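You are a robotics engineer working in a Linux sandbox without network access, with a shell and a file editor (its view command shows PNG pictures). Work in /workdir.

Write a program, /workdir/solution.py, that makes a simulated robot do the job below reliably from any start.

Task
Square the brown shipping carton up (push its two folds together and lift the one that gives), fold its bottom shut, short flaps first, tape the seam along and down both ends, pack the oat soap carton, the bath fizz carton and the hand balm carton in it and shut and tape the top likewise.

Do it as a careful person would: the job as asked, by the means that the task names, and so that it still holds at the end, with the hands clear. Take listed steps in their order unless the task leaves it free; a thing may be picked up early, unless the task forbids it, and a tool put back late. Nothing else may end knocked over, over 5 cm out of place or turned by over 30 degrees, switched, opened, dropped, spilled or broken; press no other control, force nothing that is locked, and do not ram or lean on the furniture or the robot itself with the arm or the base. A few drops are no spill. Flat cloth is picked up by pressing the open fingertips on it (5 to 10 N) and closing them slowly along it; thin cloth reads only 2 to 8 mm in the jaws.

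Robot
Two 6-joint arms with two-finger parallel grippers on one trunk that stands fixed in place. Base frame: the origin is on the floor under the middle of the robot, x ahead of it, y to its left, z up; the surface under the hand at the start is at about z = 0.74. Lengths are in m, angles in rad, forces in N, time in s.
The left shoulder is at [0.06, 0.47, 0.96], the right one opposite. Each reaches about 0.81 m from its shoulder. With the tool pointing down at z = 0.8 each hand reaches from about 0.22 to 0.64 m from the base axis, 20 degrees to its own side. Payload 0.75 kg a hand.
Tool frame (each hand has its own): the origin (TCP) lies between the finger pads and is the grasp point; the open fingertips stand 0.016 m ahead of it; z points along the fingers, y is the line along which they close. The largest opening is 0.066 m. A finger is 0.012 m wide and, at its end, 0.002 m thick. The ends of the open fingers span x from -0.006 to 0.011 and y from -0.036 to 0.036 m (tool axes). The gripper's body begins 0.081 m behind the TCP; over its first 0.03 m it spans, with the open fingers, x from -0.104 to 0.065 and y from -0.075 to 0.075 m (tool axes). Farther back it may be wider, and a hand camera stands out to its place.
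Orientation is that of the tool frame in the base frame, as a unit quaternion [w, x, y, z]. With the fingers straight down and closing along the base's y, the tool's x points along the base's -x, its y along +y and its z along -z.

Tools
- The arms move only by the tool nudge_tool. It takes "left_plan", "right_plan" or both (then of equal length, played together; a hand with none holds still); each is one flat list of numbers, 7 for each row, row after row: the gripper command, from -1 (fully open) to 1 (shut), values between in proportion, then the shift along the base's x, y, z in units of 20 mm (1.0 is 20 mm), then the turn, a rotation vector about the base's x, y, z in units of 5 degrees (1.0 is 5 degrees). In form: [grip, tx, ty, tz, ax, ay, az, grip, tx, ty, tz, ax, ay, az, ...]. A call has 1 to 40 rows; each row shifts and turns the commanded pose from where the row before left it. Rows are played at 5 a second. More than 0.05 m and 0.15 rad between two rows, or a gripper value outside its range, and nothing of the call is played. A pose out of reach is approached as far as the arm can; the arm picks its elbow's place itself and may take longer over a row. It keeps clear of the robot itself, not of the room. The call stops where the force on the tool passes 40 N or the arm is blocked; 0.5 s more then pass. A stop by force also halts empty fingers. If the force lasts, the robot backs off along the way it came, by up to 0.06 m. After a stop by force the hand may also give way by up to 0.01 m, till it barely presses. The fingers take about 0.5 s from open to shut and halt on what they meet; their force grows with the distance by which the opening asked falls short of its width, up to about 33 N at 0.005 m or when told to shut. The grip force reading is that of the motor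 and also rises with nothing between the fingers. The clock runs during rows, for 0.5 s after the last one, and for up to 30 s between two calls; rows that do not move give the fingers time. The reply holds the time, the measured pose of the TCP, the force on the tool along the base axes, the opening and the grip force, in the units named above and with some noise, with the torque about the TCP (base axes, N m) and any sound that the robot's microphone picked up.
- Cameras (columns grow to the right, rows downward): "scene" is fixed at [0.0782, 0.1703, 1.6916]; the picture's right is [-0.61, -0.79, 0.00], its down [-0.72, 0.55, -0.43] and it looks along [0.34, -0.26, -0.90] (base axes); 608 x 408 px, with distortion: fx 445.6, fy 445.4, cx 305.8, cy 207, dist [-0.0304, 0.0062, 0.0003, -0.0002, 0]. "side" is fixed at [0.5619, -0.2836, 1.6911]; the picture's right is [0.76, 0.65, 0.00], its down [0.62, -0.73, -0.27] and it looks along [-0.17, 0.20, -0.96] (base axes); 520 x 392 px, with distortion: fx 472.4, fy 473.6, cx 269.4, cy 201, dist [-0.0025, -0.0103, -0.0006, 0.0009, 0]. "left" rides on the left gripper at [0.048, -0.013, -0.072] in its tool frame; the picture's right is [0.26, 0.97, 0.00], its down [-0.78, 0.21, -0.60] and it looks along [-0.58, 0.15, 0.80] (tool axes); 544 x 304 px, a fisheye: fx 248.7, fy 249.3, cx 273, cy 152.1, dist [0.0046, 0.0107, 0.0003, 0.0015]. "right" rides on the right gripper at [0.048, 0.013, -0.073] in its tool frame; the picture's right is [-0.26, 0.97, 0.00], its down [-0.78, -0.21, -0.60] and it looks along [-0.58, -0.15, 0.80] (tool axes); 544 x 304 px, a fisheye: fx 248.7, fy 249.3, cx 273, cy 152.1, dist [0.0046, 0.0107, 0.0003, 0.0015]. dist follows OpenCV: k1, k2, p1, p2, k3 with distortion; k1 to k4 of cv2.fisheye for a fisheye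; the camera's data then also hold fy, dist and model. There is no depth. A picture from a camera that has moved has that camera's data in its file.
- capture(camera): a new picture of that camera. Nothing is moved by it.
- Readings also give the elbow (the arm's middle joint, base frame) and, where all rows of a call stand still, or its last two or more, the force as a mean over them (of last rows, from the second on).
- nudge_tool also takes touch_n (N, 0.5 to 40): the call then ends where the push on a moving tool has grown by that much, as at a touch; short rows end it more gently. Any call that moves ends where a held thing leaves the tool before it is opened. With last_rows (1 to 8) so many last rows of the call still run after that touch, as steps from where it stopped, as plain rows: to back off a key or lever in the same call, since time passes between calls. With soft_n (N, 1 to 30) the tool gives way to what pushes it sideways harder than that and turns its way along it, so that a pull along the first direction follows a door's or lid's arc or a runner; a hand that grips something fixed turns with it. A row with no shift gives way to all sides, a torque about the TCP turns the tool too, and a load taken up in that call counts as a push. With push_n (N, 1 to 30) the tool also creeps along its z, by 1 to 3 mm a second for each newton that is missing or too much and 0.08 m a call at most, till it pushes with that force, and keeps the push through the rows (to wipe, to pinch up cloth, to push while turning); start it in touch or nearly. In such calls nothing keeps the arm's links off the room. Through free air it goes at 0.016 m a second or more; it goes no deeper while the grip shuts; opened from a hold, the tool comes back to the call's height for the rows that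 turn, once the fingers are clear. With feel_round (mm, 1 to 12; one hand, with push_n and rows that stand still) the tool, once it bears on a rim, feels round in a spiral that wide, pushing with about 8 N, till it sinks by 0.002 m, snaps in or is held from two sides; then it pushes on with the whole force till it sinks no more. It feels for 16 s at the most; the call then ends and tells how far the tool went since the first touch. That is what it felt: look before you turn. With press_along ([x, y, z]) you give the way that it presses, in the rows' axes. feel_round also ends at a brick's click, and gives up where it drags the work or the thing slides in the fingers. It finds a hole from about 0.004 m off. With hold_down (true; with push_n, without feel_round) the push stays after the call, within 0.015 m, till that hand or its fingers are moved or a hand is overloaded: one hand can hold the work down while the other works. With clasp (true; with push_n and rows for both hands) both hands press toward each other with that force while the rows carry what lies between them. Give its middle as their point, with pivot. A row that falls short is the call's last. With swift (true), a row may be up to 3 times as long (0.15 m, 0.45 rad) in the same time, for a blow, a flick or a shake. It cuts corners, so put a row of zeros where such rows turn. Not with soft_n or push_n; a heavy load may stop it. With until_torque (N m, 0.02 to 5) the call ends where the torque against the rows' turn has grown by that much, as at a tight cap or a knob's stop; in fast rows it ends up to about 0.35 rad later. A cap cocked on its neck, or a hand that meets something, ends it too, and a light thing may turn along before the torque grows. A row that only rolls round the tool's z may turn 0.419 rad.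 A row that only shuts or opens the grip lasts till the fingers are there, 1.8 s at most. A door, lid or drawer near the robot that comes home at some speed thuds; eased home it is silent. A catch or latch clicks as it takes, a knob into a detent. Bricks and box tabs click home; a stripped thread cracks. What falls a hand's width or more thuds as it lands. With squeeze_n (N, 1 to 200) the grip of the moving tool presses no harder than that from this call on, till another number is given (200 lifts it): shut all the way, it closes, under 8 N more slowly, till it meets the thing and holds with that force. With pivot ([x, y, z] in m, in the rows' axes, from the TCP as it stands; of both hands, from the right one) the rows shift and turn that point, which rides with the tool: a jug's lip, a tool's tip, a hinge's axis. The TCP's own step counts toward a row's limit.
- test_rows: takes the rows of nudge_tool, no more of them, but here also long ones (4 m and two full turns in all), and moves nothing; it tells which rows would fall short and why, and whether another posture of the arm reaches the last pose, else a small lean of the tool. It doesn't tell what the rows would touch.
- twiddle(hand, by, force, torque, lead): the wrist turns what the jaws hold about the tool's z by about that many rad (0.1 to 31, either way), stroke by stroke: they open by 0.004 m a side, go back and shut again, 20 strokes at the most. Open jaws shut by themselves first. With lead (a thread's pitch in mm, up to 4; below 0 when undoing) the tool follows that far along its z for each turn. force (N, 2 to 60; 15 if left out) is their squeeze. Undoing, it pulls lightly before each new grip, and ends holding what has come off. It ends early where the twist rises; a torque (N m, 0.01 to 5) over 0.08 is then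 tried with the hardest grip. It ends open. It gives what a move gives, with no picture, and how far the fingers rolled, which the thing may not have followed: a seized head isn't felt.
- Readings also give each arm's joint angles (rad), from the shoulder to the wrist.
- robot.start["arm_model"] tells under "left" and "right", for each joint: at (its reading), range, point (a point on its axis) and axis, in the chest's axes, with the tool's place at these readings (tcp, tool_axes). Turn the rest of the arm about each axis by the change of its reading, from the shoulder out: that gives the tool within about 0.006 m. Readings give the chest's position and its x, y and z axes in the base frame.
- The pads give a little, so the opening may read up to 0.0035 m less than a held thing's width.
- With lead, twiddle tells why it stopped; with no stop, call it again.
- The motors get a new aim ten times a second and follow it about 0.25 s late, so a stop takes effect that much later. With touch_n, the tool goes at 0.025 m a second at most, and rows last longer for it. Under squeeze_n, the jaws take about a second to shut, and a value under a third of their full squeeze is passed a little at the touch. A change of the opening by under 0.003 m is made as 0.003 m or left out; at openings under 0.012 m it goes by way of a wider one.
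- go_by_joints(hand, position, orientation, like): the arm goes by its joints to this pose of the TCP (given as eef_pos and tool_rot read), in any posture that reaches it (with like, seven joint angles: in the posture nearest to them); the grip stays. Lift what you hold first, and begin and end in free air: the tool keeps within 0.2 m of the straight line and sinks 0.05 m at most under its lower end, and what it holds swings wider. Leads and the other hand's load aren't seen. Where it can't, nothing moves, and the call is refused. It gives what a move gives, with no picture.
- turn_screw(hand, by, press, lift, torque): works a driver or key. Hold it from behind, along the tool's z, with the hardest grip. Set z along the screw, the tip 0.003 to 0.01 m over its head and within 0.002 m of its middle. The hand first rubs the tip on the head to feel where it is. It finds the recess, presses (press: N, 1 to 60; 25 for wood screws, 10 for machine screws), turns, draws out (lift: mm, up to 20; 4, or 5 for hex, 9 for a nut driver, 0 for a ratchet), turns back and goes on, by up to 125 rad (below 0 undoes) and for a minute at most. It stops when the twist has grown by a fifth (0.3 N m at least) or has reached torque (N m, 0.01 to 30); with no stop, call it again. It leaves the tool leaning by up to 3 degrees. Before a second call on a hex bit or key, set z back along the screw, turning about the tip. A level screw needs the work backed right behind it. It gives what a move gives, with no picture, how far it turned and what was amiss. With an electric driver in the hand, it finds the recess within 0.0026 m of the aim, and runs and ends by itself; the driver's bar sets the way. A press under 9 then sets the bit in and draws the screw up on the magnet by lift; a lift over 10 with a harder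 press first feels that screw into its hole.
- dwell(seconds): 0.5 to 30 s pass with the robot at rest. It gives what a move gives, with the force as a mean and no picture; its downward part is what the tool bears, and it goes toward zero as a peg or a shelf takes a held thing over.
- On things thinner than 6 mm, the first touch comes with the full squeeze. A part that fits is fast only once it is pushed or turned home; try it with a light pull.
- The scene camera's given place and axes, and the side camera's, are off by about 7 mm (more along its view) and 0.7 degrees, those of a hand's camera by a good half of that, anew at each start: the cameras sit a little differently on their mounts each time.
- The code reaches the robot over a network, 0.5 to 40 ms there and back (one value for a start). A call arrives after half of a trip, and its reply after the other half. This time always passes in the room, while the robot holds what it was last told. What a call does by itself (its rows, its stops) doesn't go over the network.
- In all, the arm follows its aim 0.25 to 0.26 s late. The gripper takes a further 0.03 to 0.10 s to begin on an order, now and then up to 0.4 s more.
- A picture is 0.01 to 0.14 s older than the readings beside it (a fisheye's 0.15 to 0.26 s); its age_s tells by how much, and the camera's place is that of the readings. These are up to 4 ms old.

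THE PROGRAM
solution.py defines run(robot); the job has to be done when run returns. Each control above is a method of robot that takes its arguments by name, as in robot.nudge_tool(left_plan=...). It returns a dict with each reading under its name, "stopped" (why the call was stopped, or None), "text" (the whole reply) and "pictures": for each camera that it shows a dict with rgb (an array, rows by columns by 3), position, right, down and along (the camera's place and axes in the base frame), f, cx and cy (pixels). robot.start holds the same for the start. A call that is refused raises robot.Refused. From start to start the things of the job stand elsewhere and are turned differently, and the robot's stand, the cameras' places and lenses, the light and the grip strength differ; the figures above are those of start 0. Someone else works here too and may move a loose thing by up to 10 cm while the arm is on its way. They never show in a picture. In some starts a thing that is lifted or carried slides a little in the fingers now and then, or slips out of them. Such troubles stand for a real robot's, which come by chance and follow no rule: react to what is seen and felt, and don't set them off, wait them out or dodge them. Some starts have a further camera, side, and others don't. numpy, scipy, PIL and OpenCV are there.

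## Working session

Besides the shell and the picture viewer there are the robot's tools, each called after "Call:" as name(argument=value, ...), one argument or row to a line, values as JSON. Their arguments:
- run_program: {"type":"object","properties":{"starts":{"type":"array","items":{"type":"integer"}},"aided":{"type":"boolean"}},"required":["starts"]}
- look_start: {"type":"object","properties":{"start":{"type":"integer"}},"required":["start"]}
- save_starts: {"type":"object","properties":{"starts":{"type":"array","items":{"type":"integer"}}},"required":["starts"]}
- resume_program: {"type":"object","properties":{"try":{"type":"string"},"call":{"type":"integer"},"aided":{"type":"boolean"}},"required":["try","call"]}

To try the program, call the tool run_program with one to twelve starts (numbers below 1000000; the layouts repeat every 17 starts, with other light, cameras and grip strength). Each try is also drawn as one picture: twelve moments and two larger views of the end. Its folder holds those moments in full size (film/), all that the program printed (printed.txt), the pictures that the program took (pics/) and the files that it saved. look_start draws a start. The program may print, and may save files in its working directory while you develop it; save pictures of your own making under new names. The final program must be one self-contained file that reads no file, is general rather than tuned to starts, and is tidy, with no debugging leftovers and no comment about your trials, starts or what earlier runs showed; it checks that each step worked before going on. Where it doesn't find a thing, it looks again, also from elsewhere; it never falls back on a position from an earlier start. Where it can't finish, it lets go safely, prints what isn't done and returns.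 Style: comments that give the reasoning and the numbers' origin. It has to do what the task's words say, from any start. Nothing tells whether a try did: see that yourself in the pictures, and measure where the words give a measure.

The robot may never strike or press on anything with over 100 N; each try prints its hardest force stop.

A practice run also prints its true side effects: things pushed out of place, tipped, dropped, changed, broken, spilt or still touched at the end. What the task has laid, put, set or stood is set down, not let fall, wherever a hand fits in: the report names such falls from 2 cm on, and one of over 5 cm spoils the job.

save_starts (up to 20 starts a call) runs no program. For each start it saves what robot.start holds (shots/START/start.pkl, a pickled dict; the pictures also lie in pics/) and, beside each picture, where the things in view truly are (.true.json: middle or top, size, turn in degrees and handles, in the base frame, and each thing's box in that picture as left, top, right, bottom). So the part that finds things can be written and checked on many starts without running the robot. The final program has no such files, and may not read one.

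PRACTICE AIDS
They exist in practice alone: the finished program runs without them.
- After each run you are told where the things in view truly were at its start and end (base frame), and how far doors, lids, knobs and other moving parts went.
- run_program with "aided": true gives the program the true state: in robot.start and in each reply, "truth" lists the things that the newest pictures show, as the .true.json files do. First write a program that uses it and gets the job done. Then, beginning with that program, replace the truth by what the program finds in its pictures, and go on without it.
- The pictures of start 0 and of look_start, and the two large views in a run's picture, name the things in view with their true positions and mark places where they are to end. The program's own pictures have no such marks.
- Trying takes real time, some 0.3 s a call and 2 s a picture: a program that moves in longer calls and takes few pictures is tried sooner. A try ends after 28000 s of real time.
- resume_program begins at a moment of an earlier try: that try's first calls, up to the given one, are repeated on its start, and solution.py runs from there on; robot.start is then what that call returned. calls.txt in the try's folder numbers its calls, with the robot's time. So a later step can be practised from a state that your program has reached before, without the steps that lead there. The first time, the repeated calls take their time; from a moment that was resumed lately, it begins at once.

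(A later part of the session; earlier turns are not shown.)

```bash
cd /workdir && cat src/60_moving.py src/62_squaring.py
```

```text
# ======================================================================================
# Moving the carton. The two arms share only a small part of the table, so each step first
# has the carton brought to a site that suits it.
#
# A fingertip has a good hold on card when it points within 16 degrees of square at it, or
# when it is tipped so far that the finger's back touches. In between it slides.
# ======================================================================================

SWIVELS, EITHER_WAY = (0, -12, 12, -24, 24), (0, 180)


def floppy(cell):
    """Until its bottom is taped, the table's friction would shear or trip the squared carton."""
    return cell.carton.posture != "flat" and not cell.sealed


def sliding(cell, goal, arm, touch, push, swivels=SWIVELS):
    """A hand's way while the carton slides to `goal`, in the frame of its present site:
    above, near, touching, pushing, going along in stages, and all that in reverse."""
    start = cell.carton.frame
    stages = [start.inverse() @ between(start, goal, part) for part in np.linspace(0, 1, 5)]
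    coming = [touch.shifted(0.08 * Z - 0.04 * unit(push)), touch.shifted(-0.015 * unit(push)), touch, touch.but(push=push)]
    along = [coming[-1].shifted(0.008 * floppy(cell) * Z).within(stage) for stage in stages]
    return Way(arm, coming + along + [aim.within(stages[-1]) for aim in coming[::-1]], swivels, EITHER_WAY)


def dragging(cell, goal):
    """The flat carton under the right fingertips. They cannot turn it; they only twist on it."""
    touch = Aim(vec((RIGHT_FOLD - END) / 2, 0, 0.012), slanted(90, 0), WIDEST)
    return [sliding(cell, goal, cell.right, touch, -7 * Z, (0, -45, 45, 90))]


def clasping(cell, goal):
    """The carton's ends between the backs of the fingers: below where the tape comes, but so
    high that the hands' rails pass over the flaps."""
    carton = cell.carton
    height = max(0.085, carton.shape()[..., 2].max() - 0.1)
    lean = height * np.tan(carton.skew) * carton.lies
    spots = (vec(lean - END, 0, height), 35), (vec(lean + END, 0, height), 35)
    if carton.posture == "flat":
        # Halfway up the folds, for a fingertip that is pushed along the table digs in; and the
        # right one off the middle, where the platform leaves its hand room.
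        spots = (vec(-END, 0, 0.005), 32), (vec(RIGHT_FOLD, 0.04, 0.008), 25)
    squeeze = 6 * unit(spots[0][0] - spots[1][0])
    return [sliding(cell, goal, arm, Aim(tip, slanted(90 + 90 * arm.side, slant, 90 * arm.side)), arm.side * squeeze)
            for arm, (tip, slant) in zip(cell.arms, spots)]


def carry(cell, stance, ways, lifts):
    """Follow the ways of a clasp or a drag. Going up, the arms lag by as much as 15 mm, and
    unequally. So at each of the aims numbered in `lifts`, their heights are put right."""
    def follow(first, last, **options):
        stance.move({way.arm: way.aims[first:last] for way in ways}, **options)

    follow(1, 2, rest=2)
    cell.trim(*stance.styles)
    follow(2, 4, step=0.005)
    biases = {arm: arm.bias for arm in stance.styles}
    for first, last in zip([3, *lifts], [*lifts, -5]):
        follow(first + 1, last + 1, step=0.008, turn=4 * DEG, rest=2)
        if last > 0:
            cell.trim(*stance.styles, only=Z, within=0.003)
    for arm, bias in biases.items():
        arm.bias = bias
    follow(-4, -3, step=0.006, rest=2)
    follow(-3, None, step=0.012, rest=0)


def shift(cell, goal, means):
    """Slide the carton over the table to `goal`, and look where it has got to."""
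    stance = stand_by(cell, *means(cell, goal))
    carry(cell, stance, means(cell, goal), [4] * floppy(cell))
    cell.note_carton(cell.carton.but(frame=goal))
    locate(cell, cell.carton)


def search_site(cell, needs, means):
    """A site with good ease that is not needlessly far, and its ease: by trying at random,
    first round the usual site and then ever closer round the best one."""
    here, best = cell.carton.frame, (-np.inf, None, None)
    outline = here.local(cell.carton.outline())
    for k, scale in enumerate([*[1.2] * 100, *np.geomspace(1, 0.1, 250)]):
        near = needs.usual if k < 100 else best[1]
        x, y, yaw = (*near.p[:2], near.yaw) + scale * cell.random.normal(size=3) * (0.03, 0.05, 12 * DEG)
        site = on_table(x, y, here.yaw if means is dragging else yaw)
        floor = best[0] + apart(here, site)
        ease = cell.ease(needs, site, floor) if floor < 1 else floor
        if ease > floor:
            # The way there needs only half as much ease as the work.
            passed = [here.local(between(here, site, part).world(outline)) for part in (0.5, 0.75)]
            ease = min(ease, 2 * cell.ease(Needs(means(cell, site), np.vstack(passed)), here, floor / 2))
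        if ease > floor:
            best = ease - apart(here, site), site, ease
    return best[1:]


def choose_site(cell, needs, means):
    """The search can get stuck in a poor place; then it starts over."""
    results = [search_site(cell, needs, means)]
    while len(results) < 5 and results[-1][1] < 0.6:
        results.append(search_site(cell, needs, means))
    return max(results, key=lambda result: result[1])


def bring(cell, needs, means=clasping, least=0.15):
    """Try to have the carton stand where `needs` are met with at least that ease."""
    for _ in range(5):
        now = cell.ease(needs, cell.carton.frame)
        site, best = choose_site(cell, needs, means) if now < 0.55 else (None, 0)
        if now > max(least, 0.6 * best) or best < least:
            break
        shift(cell, site, means)
    return cell.ease(needs, cell.carton.frame) > least
# ======================================================================================
# Squaring the carton up, and rolling it over
# ======================================================================================

OVERBENT = 135 * DEG  # the creases spring back by some 45 degrees, so the walls go this far


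def at_left_fold(out=0.0, up=0.0, push=0.0, slant=30):
    """Fingertips as a stop for the left fold. Pressed to the table, they cannot ride over it."""
    return Aim(vec(-END - out, 0, up), slanted(0, slant, -90), push=vec(push, 0, 0 if up else -4))


def at_right_fold(angle, out=0.0, up=0.0, push=0.0):
    """Fingertips on the right fold, which swings about the far end of the wall on the table.

    At first they must meet the edge of the upper layer, 9 mm up; the lower one only locks.
    """
    tip = vec(RIGHT_FOLD - 0.15, 0, 0.009 + up) + (0.15 + out) * (Ry(-angle) @ X)
    return Aim(tip, slanted(180, min(45, 22 + 0.3 * angle / DEG), 90), push=-push * X)


def in_the_notch(angle, out=0.0, press=0.0):
    """The same fold has become a corner, with a notch between the edges of its two walls."""
    return at_right_fold(angle, out, up=-0.005).but(push=-press * vec(0.25, 0, 1))


def squaring_needs(cell):
    stages = [Carton(BASE, "lying", skew=90 * DEG - angle) for angle in DEG * vec(2, 20, 40, 90, 135)]
    rising = [in_the_notch(angle) for angle in np.linspace(0, OVERBENT, 4)[1:]]
    return Needs([Way(cell.left, [at_left_fold(0.04, 0.1), at_left_fold(0.012), at_left_fold(slant=38)], SWIVELS[:3], EITHER_WAY),
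                  Way(cell.right, [at_right_fold(0, 0.03, 0.1), at_right_fold(0, 0.012), *rising], SWIVELS[:3], EITHER_WAY)],
                 np.vstack([stage.outline() for stage in stages]), on_table(0.39, -0.16, -85 * DEG))


def prise_open(cell, stance):
    """Push the folds together and lift the right one, until the layers part."""
    left, right = cell.arms

    def squeeze(angle, force, up):
        stance.move({left: at_left_fold(push=force), right: at_right_fold(angle * DEG, up=up, push=force)}, step=0.005, rest=2)
        if max(length(arm.tip - arm.aim.tip) for arm in cell.arms) > 0.02:
            raise Trouble("a fingertip slipped off its fold")
        return length(right.tip - left.tip)

    # The layer's edge is 3.5 mm thick, which is too fine for the pictures: feel for the table.
    stance.move({left: at_left_fold(0.012, 0.02), right: at_right_fold(0, 0.015, 0.02)})
    stance.move({left: at_left_fold(0.007, 0.005), right: at_right_fold(0, 0.015, -0.002)}, step=0.005)
    for up in -0.0065, -0.008, -0.0095, -0.011:
        stance.move({left: at_left_fold(0.006), right: at_right_fold(0, 0.015, up).but(push=-5 * Z)}, step=0.003, rest=2)
        if right.force[2] > 9:
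            break
    level = stance.tip(right)[2] - 0.0007  # the fingers' own give
    for height, force in (0, 19), (0.001, 22), (-0.001, 22), (0, 26), (0.0015, 26), (-0.0015, 26):
        stance.move({left: at_left_fold(0.003), right: at_right_fold(0, 0.005, level + height)}, step=0.005, rest=2)
        cell.trim(right, within=0.0005, tries=4, only=Z)
        stance.move({right: at_right_fold(0, -0.006, level + height)}, step=0.004, rest=0)
        squeeze(0, 8, level + height)
        span = squeeze(0, force, level + height)
        # The folds come 5 mm closer by 20 degrees, unless the carton only tilts as a whole.
        if squeeze(20, 0.7 * force, level + height) < span - 0.0027:
            return
        squeeze(0, 8, level + height)
    raise Trouble("the fold did not give")


def square(cell):
    """Open the carton into a tube, and bend its walls on past square. It may be part open already."""
    left, right = cell.arms
    needs, flat = squaring_needs(cell), cell.carton.posture == "flat"
    if flat and not bring(cell, needs, dragging, least=0.4):
        # It has to be turned as well, which takes both hands: first drag it into their reach.
        bring(cell, Needs(clasping(cell, cell.carton.frame), Carton(BASE).outline(), needs.usual), dragging)
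    bring(cell, needs, least=0.15 if flat else 0.05)
    stance = stand_by(cell, *needs.ways)
    if flat:
        prise_open(cell, stance)
        opened = 20 * DEG
    else:
        opened = min(90 * DEG - cell.carton.skew, 80 * DEG)
        stance.move({left: at_left_fold(0.012, 0.02), right: in_the_notch(opened, 0.025)}, rest=2)
        cell.trim(left, right)
        stance.move({left: [at_left_fold(0.007, 0.003), at_left_fold(0.004)],
                     right: [in_the_notch(opened, out) for out in (0.01, 0)]}, step=0.004)
    # The left hand leans back as its wall comes up. Then it has to leave, and the right one
    # pins the carton to the table.
    rising = [(at_left_fold(push=5, slant=slant), at_right_fold(angle * DEG, up=up, push=push)) for angle, slant, up, push
              in ((30, 30, 0, 5), (45, 33, 0, 5), (60, 36, 0, 5), (72, 38, -0.003, 4), (85, 38, -0.005, 4)) if angle * DEG > opened]
    rising.append((rising[-1][0], in_the_notch(85 * DEG, press=14)))
    stance.move(dict(zip(cell.arms, map(list, zip(*rising)))), step=0.005, rest=2)
    if length(right.tip - right.aim.tip) > 0.02:
        raise Trouble("the walls did not come up")
    cell.bear(right, Z)
    stance.move({left: [at_left_fold(0.005, 0.003, slant=38), at_left_fold(0.03, 0.03, slant=38), at_left_fold(0.09, 0.25)]}, rest=0)
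    stance.move({right: [in_the_notch(angle, press=press) for angle, press in zip(np.linspace(85 * DEG, OVERBENT, 9),
                                                                                  np.linspace(14, 8, 9))]}, step=0.007, rest=20)
    stance.move({right: [in_the_notch(angle, out) for angle, out in zip(np.linspace(OVERBENT, 70 * DEG, 7),
                                                                        np.geomspace(0.001, 0.06, 7))]}, step=0.01)
    cell.note_carton(Carton(stance.site, "lying", skew=4 * DEG))
    locate(cell, cell.carton)


def rolling(cell):
    """Ways for two hands that clasp the end walls, lift the carton 20 mm clear, and roll it.

    A quarter turn stands it up, and half a turn takes it from bottom up to upright. The axis
    lies so that the carton's weight helps: it ends hanging under the fingertips.
    """
    carton = cell.carton
    if carton.lies:
        axis, angles = vec(HALF_WIDTH * np.sin(carton.skew), -0.03, HALF_WIDTH + CARD / 2), np.arange(0, -91, -15)
    else:
        axis, angles = vec(0, 0, (DEPTH + FLAP) / 2), np.arange(-90, -271, -15)
    around = (carton.frame.local(carton.outline()) - axis) @ Rx((angles[0] - angles) * DEG)
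    depths = -around[..., 2].min(1)
    heights = np.maximum.accumulate(depths) + 0.02
    stages = [(angles[0], axis[2]), *zip(angles, heights), (angles[-1], depths[-1] + CARD / 2)]
    ways = []
    for arm in cell.arms:
        # The hands point 6 degrees down from square at their walls, to keep off the table.
        along = [Aim(vec(axis[0] + arm.side * END, axis[1], height),
                     turned(carton.skew * Rx(angle * DEG) @ Y) @ slanted(90 + 90 * arm.side, 84, -arm.side * angle),
                     push=-7 * arm.side * X) for angle, height in stages]
        coming, going = ([aim.but(push=0 * X).shifted(vec(arm.side * out, 0, up))
                          for out, up in ((0.05, 0.1), (0.015, 0.003), (0, 0))] for aim in (along[0], along[-1]))
        ways.append(Way(arm, coming + along + going[::-1], spins=(0, -90 * arm.side, 180)))
    swept = np.vstack([points + (*axis[:2], height) for points, height in zip(around[::2], heights[::2])])
    return Needs(ways, swept, on_table(0.37, -0.2, -90 * DEG))


def roll(cell):
    needs = rolling(cell)
    bring(cell, needs)
    stance = stand_by(cell, *needs.ways)
    before, ways = cell.carton, rolling(cell).ways
    carry(cell, stance, ways, [4, 6, 8])
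    frame = stance.site @ Frame((ways[0].aims[-3].tip + ways[1].aims[-3].tip) / 2 * (1, 1, 0), np.eye(3))
    after = Carton(frame, "upright" if cell.sealed else "bottom up", skew=before.skew * (1 if before.lies else -1))
    cell.things["carton"] += after.blocks()
    locate(cell, after)
```

```bash
cd /workdir && cat src/20_arm.py
```

```text
# ======================================================================================
# The arms
# ======================================================================================

# Link lengths and joint ranges are those of robot.start["arm_model"]. The reading's third
# joint is fixed at zero and left out. All poses in this program are of the fingertips.
UPPER_ARM = vec(0.0595, 0, 0.3)
FOREARM, WRIST_TO_TIP, TCP_TO_TIP = 0.3, 0.216, 0.016
CRANK = np.arctan2(UPPER_ARM[0], UPPER_ARM[2])
LOWEST = vec(-3.054, -1.815, CRANK + 10 * DEG, -3.054, -1.833, -3.054)  # elbow never straight
HIGHEST = vec(3.054, 1.222, 3.107, 3.054, 2.199, 3.054)
SWING = vec(0.5, 0.5, 0.4, 0.2, 0.2, 0.12)  # about how far the hand moves for each joint's radian
WIDEST = 0.066

# The joints act as springs with dry friction. STIFFNESS (N m per rad) is the force reading
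# over the joints' lag; DRAG is the lag that is left after a move in free air.
STIFFNESS = vec(68, 220, 260, 54, 86, 13)
DRAG = vec(0.2, 0.5, 0.4, 0.1, 0.2, 0.1) * DEG
SAG = 8.0  # the arms also droop as if this weight hung from the wrist
# The weight of such an arm, lumped at elbow, wrist and fingertips, and the torque (N m) that
# the shoulder can just lift. A stretched arm with the tape gun in its hand exceeds that.
OWN_WEIGHT, STALL = vec(8.6, 8.2, 3.2), 10.1
NO_LOAD = np.zeros(3), 0.0

# The right gripper, measured in pictures, in mm from the fingertips along the tool's axes.
# The left one is its mirror image.
GRIPPER = np.vstack([Block(vec(*low) / 1000, vec(*high) / 1000).skin() for low, high in (
    ((-35, -75, -118), (30, 75, -97)),     # finger rail
    ((30, 0, -114), (65, 28, -78)),        # hand camera
    ((-42, -25, -151), (20, 25, -116)),    # motor
    ((-122, -28, -154), (-40, 28, -114)),  # bracket with a second, larger camera
    ((-30, -36, -231), (30, 36, -151)))])  # wrist
# One finger: a chisel of 12 x 2 mm that swells to 56 x 26 mm over its first 54 mm.
FINGER = np.array([(side * (0.006 + 0.022 * swell), back * (0.002 + 0.024 * swell), -depth)
                   for depth in np.arange(0, 0.098, 0.009)
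                   for swell in [min(1, depth / 0.054)]
                   for side in (-1, 0, 1) for back in (0, 1)])
SLEEVE = 0.028 * Rz(np.arange(8) * np.pi / 4) @ X  # a ring round the forearm

# Where the hand cameras nominally sit, in the same axes (from the cameras' own data).
MOUNT = {"left": Frame(vec(0.048, -0.013, -0.089), turned([-0.544, -0.419, 1.264])),
         "right": Frame(vec(0.048, 0.013, -0.089), turned([-0.448, -0.583, 1.760]))}


@dataclass(frozen=True)
class Aim:
    """What a hand is to do: fingertip place, tool axes, opening, and a force to exert."""

    tip: np.ndarray
    R: np.ndarray
    gap: float = 0.0
    push: np.ndarray = field(default_factory=lambda: np.zeros(3))

    def but(self, **changes):
        return replace(self, **changes)

    def shifted(self, step):
        return replace(self, tip=self.tip + step)

    def toward(self, other, part):
        return Aim(self.tip + part * (other.tip - self.tip),
                   turned(part * turn_of(other.R @ self.R.T)) @ self.R,
                   self.gap + part * (other.gap - self.gap),
                   self.push + part * (other.push - self.push))

    def within(self, frame, swivel=0.0, spin=0.0):
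        """This aim was given in `frame`; the same in the base frame. The hand may also be
        turned (degrees) about the upright through its tips, and about its own axis."""
        R = Rz(swivel * DEG) @ self.R @ Rz(spin * DEG) if swivel or spin else self.R
        return Aim(frame(*self.tip), frame.R @ R, self.gap, frame.R @ self.push)


class Arm:
    """One arm: its kinematics, its calibration, its last readings and its last order."""

    def __init__(self, name):
        self.name = name
        self.side = 1 if name == "right" else -1  # also the end of the carton that it works at
        self.shoulder = vec(0.06, -0.47 * self.side, 0.96)
        # Six joint offsets, the camera's shift and turn on its mount, the base's shift.
        self.errors = np.zeros(15)
        self.slack = np.zeros(6)    # -1 to 1: which way each joint's friction last resisted
        self.bias = np.zeros(6)     # correction of place and turn, found by `Rig.trim`
        self.contact = np.zeros(3)  # the point that does the work, in the tool's axes
        self.load = NO_LOAD         # (middle in the tool's axes, weight) of a held thing
        self.held = None            # points on it, in the tool's axes
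        self.cargo = None           # its name
        self.put_back = None        # a function that takes it back to where it lay
        self.aim = self.wanted = self.ordered = self.accepted = None
        self.angles = self.residue = self.force = self.gap = None

    # ---- kinematics

    def links(self, q, nominal=False):
        """Fingertip frame, then a point on each joint's axis and that axis."""
        shoulder = self.shoulder if nominal else self.shoulder + self.errors[12:]
        upper = Rz(self.side * q[0]) @ Ry(q[1])
        fore = upper @ Ry(q[2])
        rolled = fore @ Rz(self.side * q[3])
        R = rolled @ Ry(q[4]) @ Rz(self.side * q[5])
        elbow = shoulder + upper @ UPPER_ARM
        wrist = elbow + FOREARM * fore[:, 2]
        points = np.array([shoulder, shoulder, elbow, elbow, wrist, wrist])
        axes = np.array([self.side * Z, upper[:, 1], upper[:, 1], self.side * fore[:, 2],
                         rolled[:, 1], self.side * R[:, 2]])
        return Frame(wrist + WRIST_TO_TIP * R[:, 2], R), points, axes

    def jacobian(self, q, point):
        _, points, axes = self.links(q)
        return np.vstack([np.cross(axes, point - points).T, axes.T])

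    def solve(self, tip, R, bend=1):
        """Joint angles for one pose or many. `bend` is the sign of the wrist's bend."""
        x, y, z = np.moveaxis(tip - WRIST_TO_TIP * R[..., 2] - self.shoulder - self.errors[12:], -1, 0)
        upper, out = length(UPPER_ARM), np.hypot(x, y)
        cosine = (out ** 2 + z ** 2 - upper ** 2 - FOREARM ** 2) / (2 * upper * FOREARM)
        elbow = np.arccos(np.clip(cosine, -1, 1))
        waist = np.arctan2(y, x)
        lift = np.arctan2(out, z) - np.arctan2(FOREARM * np.sin(elbow), upper + FOREARM * np.cos(elbow))
        M = Ry(-lift - elbow) @ Rz(-waist) @ R
        return np.stack([self.side * waist, lift - CRANK, elbow + CRANK,
                         self.side * np.arctan2(bend * M[..., 1, 2], bend * M[..., 0, 2]),
                         bend * np.arccos(np.clip(M[..., 2, 2], -1, 1)),
                         self.side * np.arctan2(bend * M[..., 2, 1], -bend * M[..., 2, 0])], -1)

    def room(self, q):
        """The least angle left to a joint's end, or to a straight wrist (which is singular)."""
        read = q - self.errors[:6]
        return min(np.min(read - LOWEST), np.min(HIGHEST - read), np.min(np.abs(read[..., 4])))

    def reserve(self, q, load):
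        """The torque that the shoulder has left for lifting."""
        hand, points, axes = self.links(q)
        levers = np.vstack([points[2], points[4], hand.p, hand(*load[0])]) - points[0]
        return STALL - np.r_[OWN_WEIGHT, load[1]] @ np.cross(Z, levers) @ axes[1]

    def best_bend(self, aims):
        """The room along a path, and the bend that gives it. A joint that jumps has none."""
        tips, turns = np.array([a.tip for a in aims]), np.array([a.R for a in aims])
        paths = {bend: self.solve(tips, turns, bend) for bend in (1, -1)}
        return max((-1 if (np.abs(np.diff(q, axis=0)) > np.pi / 2).any() else self.room(q), bend)
                   for bend, q in paths.items())

    def shape(self, q, gap, held, bare=0.0):
        """Points on forearm, gripper and what it holds, without the fingers' first `bare` m."""
        hand, (_, _, elbow, _, wrist, _), axes = self.links(q)
        finger = FINGER[FINGER[:, 2] <= -bare] + gap / 2 * Y
        own = [GRIPPER * (1, self.side, 1), finger, finger * (1, -1, 1)]
        if held is not None:
            own.append(held)
        ring = SLEEVE @ axes_from(axes[3], axes[2]).T
        forearm = np.linspace(elbow, wrist, 12)[:, None] + ring
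        return np.vstack([hand.world(np.vstack(own)), forearm.reshape(-1, 3)])

    def cloud(self):
        """The arm's present shape, ready for asking distances."""
        return cKDTree(self.shape(self.q, self.gap, self.held))

    # ---- readings

    def take(self, reply):
        self.angles = np.delete(reply[self.name + "_joint angles"], 2)
        tcp = self.links(self.angles, nominal=True)[0](0, 0, -TCP_TO_TIP)
        self.residue = reply[self.name + "_eef_pos"] - tcp  # the place is read more finely
        self.force = np.array(reply[self.name + "_wrist_force"])
        self.gap = reply[self.name + "_width"]

    @property
    def q(self):
        return self.angles + self.errors[:6]

    @property
    def frame(self):
        hand = self.links(self.q)[0]
        return Frame(hand.p + self.residue, hand.R)

    @property
    def tip(self):
        return self.frame.p

    @property
    def bend(self):
        return 1 if self.wanted[4] >= 0 else -1

    @property
    def miss(self):
        """How far the working point and the tool's turn are from the aim."""
        place = Frame(self.aim.tip, self.aim.R)(*self.contact) - self.frame(*self.contact)
        return np.r_[place, turn_of(self.aim.R @ self.frame.R.T)]

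    @property
    def busy(self):
        return self.aim.push.any()

    def accept_pose(self):
        """After a stop, the robot's order is the pose that the arm has reached."""
        self.aim = Aim(self.tip, self.frame.R, self.aim.gap if self.aim else min(self.gap, WIDEST))
        self.wanted, self.ordered = self.q, self.links(self.angles, nominal=True)[0]
        self.bias, self.slack = np.zeros(6), np.zeros(6)
        self.accepted = self.aim, self.wanted, self.ordered, self.slack

    def forget_held(self):
        self.contact, self.load = np.zeros(3), NO_LOAD
        self.held = self.cargo = self.put_back = None

    # ---- orders

    def order(self, aim, bend=None):
        """The joint angles and the pose to ask for, so that the true hand does `aim`."""
        R = turned(self.bias[3:]) @ aim.R
        tip = aim.tip + self.bias[:3] + (aim.R - R) @ self.contact
        q = min((self.solve(tip, R, b) for b in ([bend] if bend else [1, -1])),
                key=lambda option: np.abs(option - self.wanted).sum())
        # A force comes from winding the joints' springs up by its torque. The robot takes a
        # lag of 0.13 rad for a blocked arm.
        forces = (self.contact, aim.push), (-WRIST_TO_TIP * Z, SAG * Z), (self.load[0], self.load[1] * Z)
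        torque = sum(force @ self.jacobian(q, tip + R @ point)[:3] for point, force in forces)
        q = q + np.clip(torque / STIFFNESS, -0.105, 0.105)
        # Friction changes sides within the first quarter of a degree of a joint's move.
        self.slack = np.clip(self.slack + (q - self.wanted) / (0.25 * DEG), -1, 1)
        self.aim, self.wanted = aim, q
        angles = q - self.errors[:6] + self.slack * DRAG
        self.ordered = self.links(angles, nominal=True)[0]
        return angles, self.ordered


def listed(way):
    return way if isinstance(way, list) else [way]


def tcp_of(frame):
    return frame(0, 0, -TCP_TO_TIP)


def parked(arm):
    """High up and out at the side, where a hand is in nobody's way; and the wrist's bend there."""
    return Aim(vec(0.3, -0.45 * arm.side, 1.03), DOWN, arm.aim.gap), 1


class Rig:
    """Both arms, and the blocks that they have to keep clear of."""

    def __init__(self, robot):
        self.robot = robot
        self.left, self.right = self.arms = Arm("left"), Arm("right")
        self.sounds = ""
        self.random = np.random.default_rng(0)
        # The robot's platform overhangs the table, 0.1 m higher, up to x = 0.183.
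        self.things = {"table": [Block((0, -1, 0.5), (1.2, 1, TABLE))],
                       "platform": [Block((-0.25, -0.65, 0.77), (0.186, 0.65, 0.842))]}
        for arm in self.arms:
            arm.take(robot.start)
            arm.accept_pose()

    def blocks(self, *without):
        return [b for name, blocks in self.things.items() if name not in without for b in blocks]

    def other(self, arm):
        return self.left if arm is self.right else self.right

    def call(self, control, **arguments):
        """Use one of the robot's controls, and keep the arms' orders in step with the robot's."""
        try:
            reply = getattr(self.robot, control)(**arguments)
        except self.robot.Refused as why:
            for arm in self.arms:
                arm.aim, arm.wanted, arm.ordered, arm.slack = arm.accepted
            raise Refusal(f"the robot refused a move: {why}") from None
        self.sounds += "".join(line for line in reply["text"].split("\n") if "heard" in line)
        if "left_eef_pos" not in reply:
            return reply
        for arm in self.arms:
            arm.take(reply)
            aim, bias = arm.aim, arm.bias
            if reply["stopped"] or f"{arm.name} hand out of reach" in reply["text"]:
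                arm.accept_pose()
            if arm.name + "_plan" not in arguments and arguments.get("hand") != arm.name:
                arm.aim, arm.bias = aim, bias  # a bystander takes its aim up again
            arm.accepted = arm.aim, arm.wanted, arm.ordered, arm.slack
        for arm in self.arms:
            # Nothing that is carried is under 19 mm thick.
            if arm.held is not None and (arm.gap < 0.012 or f"({arm.name} hand): the held thing" in (reply["stopped"] or "")):
                name, points = arm.cargo, arm.frame.world(arm.held)
                self.things[name] = [Block(vec(*points.min(0)[:2], TABLE), vec(*points.max(0)[:2], TABLE + 0.06))]
                arm.forget_held()
                raise Trouble(f"the {name} slipped out of the {arm.name} hand")
        return reply

    def move(self, ways, step=0.02, turn=5 * DEG, rest=1, **options):
        """Lead one hand or both through aims, {arm: aim or list of aims}, in straight lines.

        A row takes 0.2 s, so `step` and `turn` set the speed; `rest` rows stand still at the end.
        """
        ways = {arm: [arm.aim] + listed(way) for arm, way in ways.items()}
        rows = []
        for legs in zip(*(zip(way, way[1:]) for way in ways.values())):
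            count = 1 + int(max(max(length(b.tip - a.tip) / step, length(turn_of(b.R @ a.R.T)) / turn,
                                    length(b.push - a.push) / 3) for a, b in legs) - 1e-6)
            rows += [[a.toward(b, (k + 1) / count) for a, b in legs] for k in range(count)]
        rows += rows[-1:] * rest
        while rows:
            plans, sent = {arm: [] for arm in ways}, []
            while rows and len(sent) < 34:  # a call takes 40 rows at the most
                sent += self.add_row(plans, rows[0]) * [rows.pop(0)]
            stopped = self.call("nudge_tool", **{a.name + "_plan": p for a, p in plans.items()}, **options)["stopped"]
            if stopped:
                for arm in self.arms:
                    if arm.busy:  # the stop has taken its force off as well
                        self.move({arm: arm.aim}, rest=0)
                # The robot also stops when a flap that was only pinched leaves the fingers.
                if "held thing" not in stopped:
                    raise Trouble(stopped)
                row = re.search(r"row (\d+)", stopped)
                rows[:0] = sent[int(row[1]):] if row else []

    @staticmethod
    def add_row(plans, aims):
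        """Add a row for each hand, in nudge_tool's units. Returns into how many it had to be cut."""
        steps = []
        for arm, aim in zip(plans, aims):
            before = arm.ordered
            after = arm.order(aim)[1]
            steps.append((tcp_of(after) - tcp_of(before), turn_of(after.R @ before.R.T)))
        count = 1 + int(max(max(length(shift) / 0.045, length(turn) / 0.14) for shift, turn in steps))
        for plan, aim, (shift, turn) in zip(plans.values(), aims, steps):
            grip = np.clip(1 - 2 * aim.gap / WIDEST, -1, 1)
            plan += [float(n) for n in (grip, *shift / count / 0.02, *turn / count / (5 * DEG))] * count
        return count

    def trim(self, *arms, tries=2, within=0.0015, only=None):
        """Correct the orders by what the hands still miss; along one direction if `only`."""
        for _ in range(tries):
            todo = []
            for arm in arms:
                miss = arm.miss if only is None else np.r_[only * (arm.miss[:3] @ only), 0, 0, 0]
                if length(miss[:3]) > 0.025:
                    raise Trouble(f"something holds the {arm.name} hand back")
                if length(miss[:3]) > within or length(miss[3:]) > 1 * DEG:
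                    arm.bias = arm.bias + miss
                    todo.append(arm)
            if not todo:
                return
            self.move({arm: arm.aim for arm in todo}, rest=2)

    def bear(self, arm, normal):
        """In contact the surface decides where the tips are. Move the order along its normal
        to there, so that the hand presses with just the force of its aim."""
        for _ in range(3):
            if abs(arm.miss[:3] @ normal) > 0.012:
                raise Trouble(f"the {arm.name} hand does not bear on what it should")
            beyond = -(arm.miss + arm.bias)[:3] @ normal
            if abs(beyond) > 0.0007:
                arm.bias = arm.bias + np.r_[beyond * normal, 0, 0, 0]
                self.move({arm: arm.aim}, rest=2)

    def grip(self, arm, gap, **options):
        self.move({arm: arm.aim.but(gap=gap)}, rest=2, **options)

    # ---- moves through free air

    def travel(self, goals):
        """Take hands to aims, {arm: (aim, bend)}, by their joints and round whatever is in the way.

        The hand with the easier way goes first. If there is none, a free hand makes room.
        """
        waiting = dict(goals)
        free = [arm for arm in self.arms if not arm.busy]
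        while waiting:
            routes = ((arm, self.route(arm, *goal, attempts)) for attempts in (0, 40, 400) for arm, goal in waiting.items())
            arm, route = next(((arm, route) for arm, route in routes if route), (None, None))
            if route:
                self.follow(arm, route, waiting.pop(arm)[0].gap)
            else:
                arm = next((arm for arm in free if self.other(arm) in waiting), None)
                route = arm and self.route(arm, *parked(arm), 400)
                if not route:
                    raise Trouble("the hands find no free way")
                self.follow(arm, route, arm.aim.gap)
            free = [other for other in free if other is not arm]

    def park(self, *arms):
        self.travel({arm: parked(arm) for arm in arms})

    def follow(self, arm, route, gap):
        if abs(gap - arm.aim.gap) > 0.002:
            self.move({arm: arm.aim.but(gap=gap)}, rest=0)
        arm.bias = np.zeros(6)
        for start, end in zip(route, route[1:]):
            # Short legs keep go_by_joints on the line in joint space that was checked.
            stops = np.linspace(start, end, 2 + int(np.max(np.abs(end - start) / vec(45, 45, 45, 100, 70, 120) / DEG)))
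            for here, there in zip(stops, stops[1:]):
                aims = [Aim(hand.p, hand.R, gap) for hand in (arm.links(q)[0] for q in np.linspace(here, there, 9)[1:])]
                try:
                    self.go_by_joints(arm, aims[-1], np.sign(there[4]))
                except Refusal:
                    # It wants more room than it needs. Rows can go the same way, but not through a straight wrist.
                    if here[4] * there[4] < 0:
                        raise
                    self.move({arm: aims}, step=0.03, turn=7 * DEG)

    def go_by_joints(self, arm, aim, bend):
        angles, ordered = arm.order(aim, bend)
        stopped = self.call("go_by_joints", hand=arm.name, position=tcp_of(ordered).tolist(),
                            orientation=np.roll(Rotation.from_matrix(ordered.R).as_quat(), 1).tolist(),
                            like=np.insert(angles, 2, 0).tolist())["stopped"]
        if stopped:
            raise Trouble(stopped)

    def route(self, arm, aim, bend, attempts):
        """Joint angles from here to an aim: straight if that is free, else over random stations."""
        blocks, neighbour = self.blocks(), self.other(arm).cloud()

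        def margins(q):
            # As shares of what is wanted: 25 mm from things, 45 mm from the other arm, 0.5 N m.
            points = arm.shape(q, aim.gap, arm.held)
            return vec(clearance(points, blocks) / 0.025, neighbour.query(points, distance_upper_bound=0.06)[0].min() / 0.045,
                       arm.reserve(q, arm.load) / 0.5)

        start, goal = arm.solve(arm.aim.tip, arm.aim.R, arm.bend), arm.solve(aim.tip, aim.R, bend)
        if arm.room(goal) <= 0 or margins(goal)[1] < 0.33:
            return None
        ends = [(q, margins(q) - 0.12) for q in (start, goal)]

        def passable(a, b):
            # Near an end that has less than the whole margins itself, less will do.
            line = np.linspace(a, b, 3 + int(np.abs(b - a) @ SWING / 0.025))
            return all((margins(q) >= np.min([np.ones(3)] + [own + 1.2 * np.abs(q - end).max() for end, own in ends], 0)).all()
                       for q in self.random.permutation(line))

        def station(near, scatter):
            hand = arm.links(near)[0]
            inward = (arm.shoulder - hand.p) * (1, 1, 0) * self.random.uniform(0, 0.3) * (arm.reserve(near, arm.load) < 1.5)
            q = arm.solve(hand.p + inward + self.random.uniform(0.03, 0.2) * Z, hand.R, np.sign(near[4]))
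            return q + scatter * self.random.normal(size=6) * vec(0.3, 0.2, 0.2, 0.4, 0.3, 0.4)

        if passable(start, goal):
            return [start, goal]
        trees = [[start]], [[goal]]
        for attempt in range(attempts):
            grown, facing = trees[attempt % 2], trees[1 - attempt % 2]
            branch = grown[self.random.integers(len(grown))]
            q = station(branch[-1], min(1.5, attempt / 40))
            x, _, z = arm.links(q)[0].p  # only over the table is the room known
            if len(branch) < 3 and x > 0.14 and z < 1.35 and arm.room(q) > 3 * DEG and passable(branch[-1], q):
                grown.append(branch + [q])
                for match in sorted(facing, key=len)[:8]:
                    if passable(q, match[-1]):
                        return (branch + [q] + match[::-1])[::1 if attempt % 2 == 0 else -1]
        return None
```

```bash
cd /workdir && cat src/50_things.py src/80_job.py
```

```text
# ======================================================================================
# The things on the table. Their sizes were measured in calibrated pictures.
# ======================================================================================

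# The carton's frame lies on the table under its middle: u (x) runs along its length, away
# from the left arm, and v (y) across it. Sizes are between the middles of the walls.
HALF_LENGTH, HALF_WIDTH, DEPTH, FLAP, CARD = 0.112, 0.077, 0.101, 0.076, 0.0035
UNDER = 0.004        # the short flaps hinge this much lower, to go under the long ones
RIGHT_FOLD = 0.26    # u of the flat carton's far fold; its near one is at -END
END = HALF_LENGTH + CARD / 2  # u of an end wall's outer face
# Flap angles from upright, inward: the short ones at -u and +u, the long ones at -v and +v.
OPEN, TUCKED, SHUT = DEG * vec(0, 0, 0, 0), DEG * vec(90, 90, 0, 0), DEG * vec(90, 90, 90, 90)


def flat_shape():
    """The border of the upper layer: a short and a long wall, with slots between their flaps."""
    half = 0.001 * vec((-113, 0, 6), (-113, 50, 6), (-109, 50, 6), (-109, 123.5, 6), (38, 123.5, 11),
                       (38, 51, 11), (42, 51, 12), (42, 126.5, 12), (256, 126.5, 12), (256, 50, 12),
                       (260, 50, 12), (260, 0, 12))
    return np.array([line(a, b) for border in (half, half * (1, -1, 1)) for a, b in zip(border, border[1:])])


def tube_shape(upper, lower):
    """The squared carton about its middle, with the flaps at both ends folded as given.
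    A crease that was never folded does not show, so there the flap is part of its wall."""
    plates = []
    for side in -1, 1:
        for long, out, along, half in ((0, side * X, Y, HALF_LENGTH), (1, side * Y, X, HALF_WIDTH)):
            width, rise = HALF_LENGTH + HALF_WIDTH - half, DEPTH / 2 - UNDER * (1 - long)
            corner, ends = half * out - width * along, []
            for up, angles in (Z, upper), (-Z, lower):
                angle = angles[2 * long + (side > 0)]
                ends.append((rise if angle else rise + FLAP) * up)
                if angle:
                    plates.append(plate(corner + rise * up + 0.002 * along, (2 * width - 0.004) * along,
                                        FLAP * (np.cos(angle) * up - np.sin(angle) * out)))
            plates.append(plate(corner + ends[1], 2 * width * along, ends[0] - ends[1]))
    return np.array(plates)


@dataclass(frozen=True)
class Carton:
    """Where the carton is and how far the work on it has got."""

    frame: Frame
    posture: str = "flat"  # then "lying" (squared), "bottom up", "on its side" and "upright"
    flaps: np.ndarray = field(default_factory=OPEN.copy)  # those at its upper end
    skew: float = 0.0      # how far its end walls, going up or toward +v, lean toward +u
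    taped: bool = False    # at its upper end, so that no flap shows

    def but(self, **changes):
        return replace(self, **changes)

    @property
    def lies(self):
        return self.posture in ("lying", "on its side")

    @property
    def rim(self):
        """Height of the upper long flaps' hinges; bottom up, it stands on its top flaps."""
        return DEPTH + (FLAP if self.posture == "bottom up" else CARD)

    @property
    def mouth(self):
        return self.frame @ Frame(self.rim * Z, np.eye(3))

    def shape(self):
        if self.posture == "flat":
            return flat_shape()
        leaning = np.array([X, Rz(-self.skew) @ Y, Z])
        if self.taped:
            size = vec(2 * END, 2 * HALF_WIDTH + CARD, self.rim + CARD / 2)
            return cuboid(size, size * Z / 2) @ leaning
        shape = tube_shape(self.flaps, SHUT if self.posture in ("on its side", "upright") else OPEN)
        if self.lies:
            return (shape + HALF_WIDTH * Y) @ leaning @ Rx(90 * DEG).T + CARD / 2 * Z
        return shape @ leaning + (self.rim - DEPTH / 2) * Z

    def outline(self):
        """Points along all its edges."""
        shape = self.frame.world(self.shape())
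        return points_on(shape, *stations(shape, 0.02))[0]

    def blocks(self):
        corners = self.shape().reshape(-1, 3)
        return [Block(corners.min(0) - CARD / 2, corners.max(0) + CARD / 2, self.frame)]


def fit_carton(views, guess, spread):
    """The carton as the views show it, the share of its edges found, the doubt about its place,
    and its height error. `spread` is how far off the guess may be."""
    def carton_at(x, y, yaw, height, skew, *flaps):
        return guess.but(frame=on_table(x, y, yaw, height), skew=skew, flaps=flaps * np.sign(guess.flaps))

    def shape_at(*numbers):
        carton = carton_at(*numbers)
        return carton.frame.world(carton.shape())

    (x, y, yaw, height, *angles), found, doubt = fit(
        shape_at, (*guess.frame.p[:2], guess.frame.yaw, 0, guess.skew, *guess.flaps),
        (spread, spread, 5 * spread, 0.003, 10 * spread, *[6 * DEG] * 4), tones(views), (16, 12, 8, 5, 3, 2.5))
    return carton_at(x, y, yaw, 0, *angles), found, doubt[:2].max(), height


def find_carton(views, expected, reach=0.12, turn=36 * DEG):
    """The carton near where it is expected, the share of its edges found, and its height error."""
    yaws = expected.frame.yaw + np.arange(-turn, turn + DEG, 3 * DEG)
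    carton, found, doubt, height = max((fit_carton(views, expected.but(frame=on_table(*place)), 0.01) for place
                                        in likely_places(expected.shape(), views, expected.frame.p, reach, yaws)),
                                       key=lambda result: result[1])
    # One face alone can fit well and still leave the place open.
    return carton, found * (doubt < 0.0015), height


# The goods: name, colour of the pack, size. They lie on a board 8 mm thick.
GOODS = {"oat soap carton": ("yellow", vec(0.086, 0.052, 0.032)),
         "bath fizz carton": ("purple", vec(0.104, 0.048, 0.040)),
         "hand balm carton": ("teal", vec(0.128, 0.038, 0.034))}
BOARD = vec(0.18, 0.24, 0.008)


def find_good(views, name, near, reach, floor=TABLE, behind=()):
    """A pack as a block with its long side along x, or None. It may have tipped on its side."""
    colour, size = GOODS[name]
    images, results = painted(views, colour), []
    for patch in patches(images, near, reach, floor + 0.02)[:2]:
        middle = patch.mean(0)
        along = np.linalg.svd(patch - middle, full_matrices=False)[2][0]
        for sides, turn in itertools.product((size, size[[0, 2, 1]]), (0, 35 * DEG, -35 * DEG)):
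            def shape_at(*numbers):
                return on_table(*numbers).world(cuboid(sides))

            spread = (0.02, 0.02, 20 * DEG, 0.004)
            guess = (*middle[:2], np.arctan2(along[1], along[0]) + turn, floor - TABLE + sides[2] / 2)
            numbers, outline, _ = fit(shape_at, guess, spread, images, (20, 12, 8, 5, 3), behind)
            numbers, edges, _ = fit(shape_at, numbers, spread, tones(views), (3, 2.5), behind)
            if outline > 0.3 and edges > 0.5:
                results.append((outline + edges, Block(-sides / 2, sides / 2, on_table(*numbers))))
            if outline + edges > 1.3:
                break
    return max(results, key=lambda result: result[0])[1] if results else None


def find_board(views, goods):
    """The board under the goods, which lie in a row across it."""
    middle = np.mean([good.frame.p for good in goods], 0)
    shape = plate(BOARD * (-0.5, -0.5, 1), BOARD * X, BOARD * Y)[None]
    cover = np.vstack([good.frame.world(cuboid(2 * good.half)) for good in goods])
    fits = [fit(lambda *numbers: on_table(*numbers).world(shape), place, (0.01, 0.01, 3 * DEG), tones(views),
                (8, 5, 3), cover) for place in likely_places(shape, views, middle, 0.06, np.arange(0, 180, 4) * DEG, 2)]
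    return Block(BOARD * (-0.5, -0.5, 0), BOARD * (0.5, 0.5, 1), on_table(*max(fits, key=lambda r: r[1])[0]))


# The tape gun's frame: origin in the middle of its roller, x toward its nose, y toward the
# roll, z along the roller. It lies on its side, with z up.
ROLLER, ROLL = 0.012, vec(-0.1048, 0.0593, 0)
HANDLE, HANDLE_SIZE = vec(-0.2283, 0.0308, 0), vec(0.127, 0.019, 0.0275)
GUN_HEIGHT, GUN_WEIGHT, GUN_MIDDLE = 0.028, 4.5, vec(-0.115, 0.045, 0)
GUN_SHAPE = np.vstack([ring(0.054, ROLL + 0.026 * Z), ring(0.0365, ROLL + 0.0275 * Z), cuboid(HANDLE_SIZE, HANDLE)])


def gun_blocks(frame):
    return [Block(ROLL - (0.052, 0.052, 0.028), ROLL + (0.052, 0.052, 0.029), frame),
            Block(vec(-0.175, -0.002, -0.028), vec(-0.05, 0.06, -0.022), frame),  # side plate
            Block(vec(-0.05, -0.012, -0.028), vec(0.012, 0.03, 0.027), frame),    # tape, roller and blade
            Block(HANDLE - HANDLE_SIZE / 2, HANDLE + HANDLE_SIZE / 2, frame)]


def find_gun(views, near, reach):
    """The frame of the gun as it lies, or None. The red handle and hub give the first guess."""
    results = []
    for patch in patches(painted(views, "red"), near, reach, TABLE + 0.045)[:3]:
        middle = patch.mean(0)
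        _, extent, (along, *_) = np.linalg.svd(patch - middle, full_matrices=False)
        for turn in (0, np.pi) if extent[0] > 2 * extent[1] else ():
            yaw = np.arctan2(along[1], along[0]) + turn
            numbers, found, _ = fit(lambda *n: on_table(*n).world(GUN_SHAPE - HANDLE), (*middle[:2], yaw, GUN_HEIGHT),
                                    (0.015, 0.015, 6 * DEG, 0.003), tones(views), (16, 12, 8, 5, 3, 2.5))
            frame = on_table(*numbers) @ Frame(-HANDLE, np.eye(3))
            if found > 0.55 and patches(painted(views, "orange"), frame(*ROLL), 0.04, TABLE + 0.045):
                results.append((found, frame))
    return max(results, key=lambda result: result[0])[1] if results else None


def find_leaflet(points, random):
    """The instruction sheet that leans behind the work: the steep plane with the most features."""
    points = points[(np.abs(points - (0.75, -0.2, TABLE + 0.15)) < (0.3, 0.45, 0.13)).all(1)]
    trios = points[random.integers(len(points), size=(400, 3))]
    normals = unit(np.cross(trios[:, 1] - trios[:, 0], trios[:, 2] - trios[:, 0]) + 1e-12)
    near = np.abs(normals @ points.T - (normals * trios[:, 0]).sum(1)[:, None]) < 0.004
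    face = points[near[np.argmax(near.sum(1) * (np.abs(normals[:, 2]) < 0.8))]]
    back = np.linalg.svd(face - face.mean(0), full_matrices=False)[2][2]
    frame = Frame(face.mean(0), axes_from(back * np.sign(back[0]), Z))
    low, high = np.percentile(frame.local(face), (0.5, 99.5), axis=0)
    return Block(vec(low[0] - 0.05, low[1] - 0.025, -0.002), vec(high[0] + 0.03, high[1] + 0.025, 0.1), frame)
# ======================================================================================
# The job
# ======================================================================================

def close(cell):
    """Fold and tape the upper end; or, if its flaps stay down by themselves, inspect the tape."""
    if cell.carton.flaps.min() > 80 * DEG and tape_holds(cell):
        return cell.sealed.append(cell.carton.posture)
    bring(cell, closing_needs(cell))
    if cell.carton.flaps[:2].min() < 83 * DEG and cell.carton.flaps[2:].max() < 15 * DEG:
        tuck(cell)
    fold(cell)
    fetch_gun(cell)
    run_tape(cell)
    return_gun(cell)
    locate(cell, cell.carton.but(taped=True))


def steps_left(cell):
    """What is still to do, judged by what was last seen: pairs of a description and a step."""
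    carton = cell.carton
    early = carton is None or carton.posture in ("flat", "lying")
    steps = (("finding the things", take_stock, carton is None),
             ("squaring the carton up", square, early and (not carton or carton.posture == "flat" or abs(carton.skew) > 12 * DEG)),
             ("standing it on its top", roll, early),
             ("closing its bottom", close, "bottom up" not in cell.sealed),
             ("turning it over", roll, early or carton.posture != "upright"),
             *((f"packing the {name}", partial(pack, name=name), name not in cell.packed) for name in GOODS),
             ("closing its top", close, "upright" not in cell.sealed),
             ("putting the tape gun back", tidy_gun, cell.home is not None))
    return [(what, step) for what, step, due in steps if due]


def back_off(cell):
    """Take all force off, draw both hands back and up, and put back what they hold."""
    ways = {}
    for arm in cell.arms:
        arm.bias = np.zeros(6)
        pinching = arm.held is None and arm.gap > arm.aim.gap + 0.003
        here = Aim(arm.tip, arm.frame.R, min(WIDEST, arm.gap + 0.015) if pinching else arm.aim.gap)
        out = np.zeros(3)
        if cell.carton:
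            # A hand at a wall's outside leaves it sideways first; any other goes straight up.
            point = cell.carton.frame.local(arm.frame(*arm.contact))
            out = cell.carton.frame.R @ (np.sign(point) * (np.abs(point) > (HALF_LENGTH - 0.004, HALF_WIDTH - 0.004, np.inf)))
        ways[arm] = [here, here.shifted(0.02 * out + 0.005 * Z),
                     here.shifted(0.02 * out + np.clip(TABLE + 0.24 - arm.frame(*arm.contact)[2], 0.005, 0.2) * Z)]
    cell.move(ways, step=0.01)
    for arm in cell.arms:
        if arm.put_back:
            arm.put_back()


def possible_states(cell):
    """What the carton may look like after a step that went wrong."""
    carton, frame, skew = cell.carton, cell.carton.frame, cell.carton.skew
    if carton.posture in ("flat", "lying"):
        return [carton, Carton(frame), Carton(frame, "bottom up", skew=skew),
                *(Carton(frame, "lying", skew=angle * DEG) for angle in (5, 20, 35, 50, 65))]
    if cell.sealed and carton.posture != "upright":
        return [carton, Carton(frame, "on its side"), Carton(frame, "upright")]
    flaps = (0, 0, 0, 0), (90, 90, 0, 0), (60, 60, 0, 0), (90, 90, 25, 25)
    states = [carton, *(Carton(frame, carton.posture, DEG * vec(*angles), skew) for angles in flaps)]
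    if carton.flaps[2:].min() > 70 * DEG:  # the long flaps were down, so tape may hold them
        states += [Carton(frame, carton.posture, SHUT, skew, taped) for taped in (False, True)]
    return states


def recover(cell):
    back_off(cell)
    if cell.carton:
        locate(cell, *possible_states(cell))
    if cell.home:
        spot_gun(cell)


def attempt(what, step, cell):
    """Whether a step went through. A fit to pictures that show too little ends in a ValueError."""
    try:
        step(cell)
    except (Trouble, ValueError) as trouble:
        print(f"Trouble while {what}: {trouble}")
        return False
    return True


def run(robot):
    cell, rounds, in_order = Cell(robot), Counter(), True
    # After trouble, the next round goes to finding out how things stand.
    while steps_left(cell) and max(rounds.values(), default=0) < 14:
        what, step = steps_left(cell)[0]
        rounds[what] += 1
        in_order = attempt(what, step if in_order else recover, cell)
    for _ in range(3):
        in_order = in_order or attempt("letting go", back_off, cell)
        in_order = in_order and attempt("clearing the hands", lambda cell: cell.park(*cell.arms), cell)
        if in_order:
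            break
    undone = [what for what, _ in steps_left(cell)]
    print("Not done: " + "; ".join(undone) if undone else "The carton is packed and taped shut.")
```

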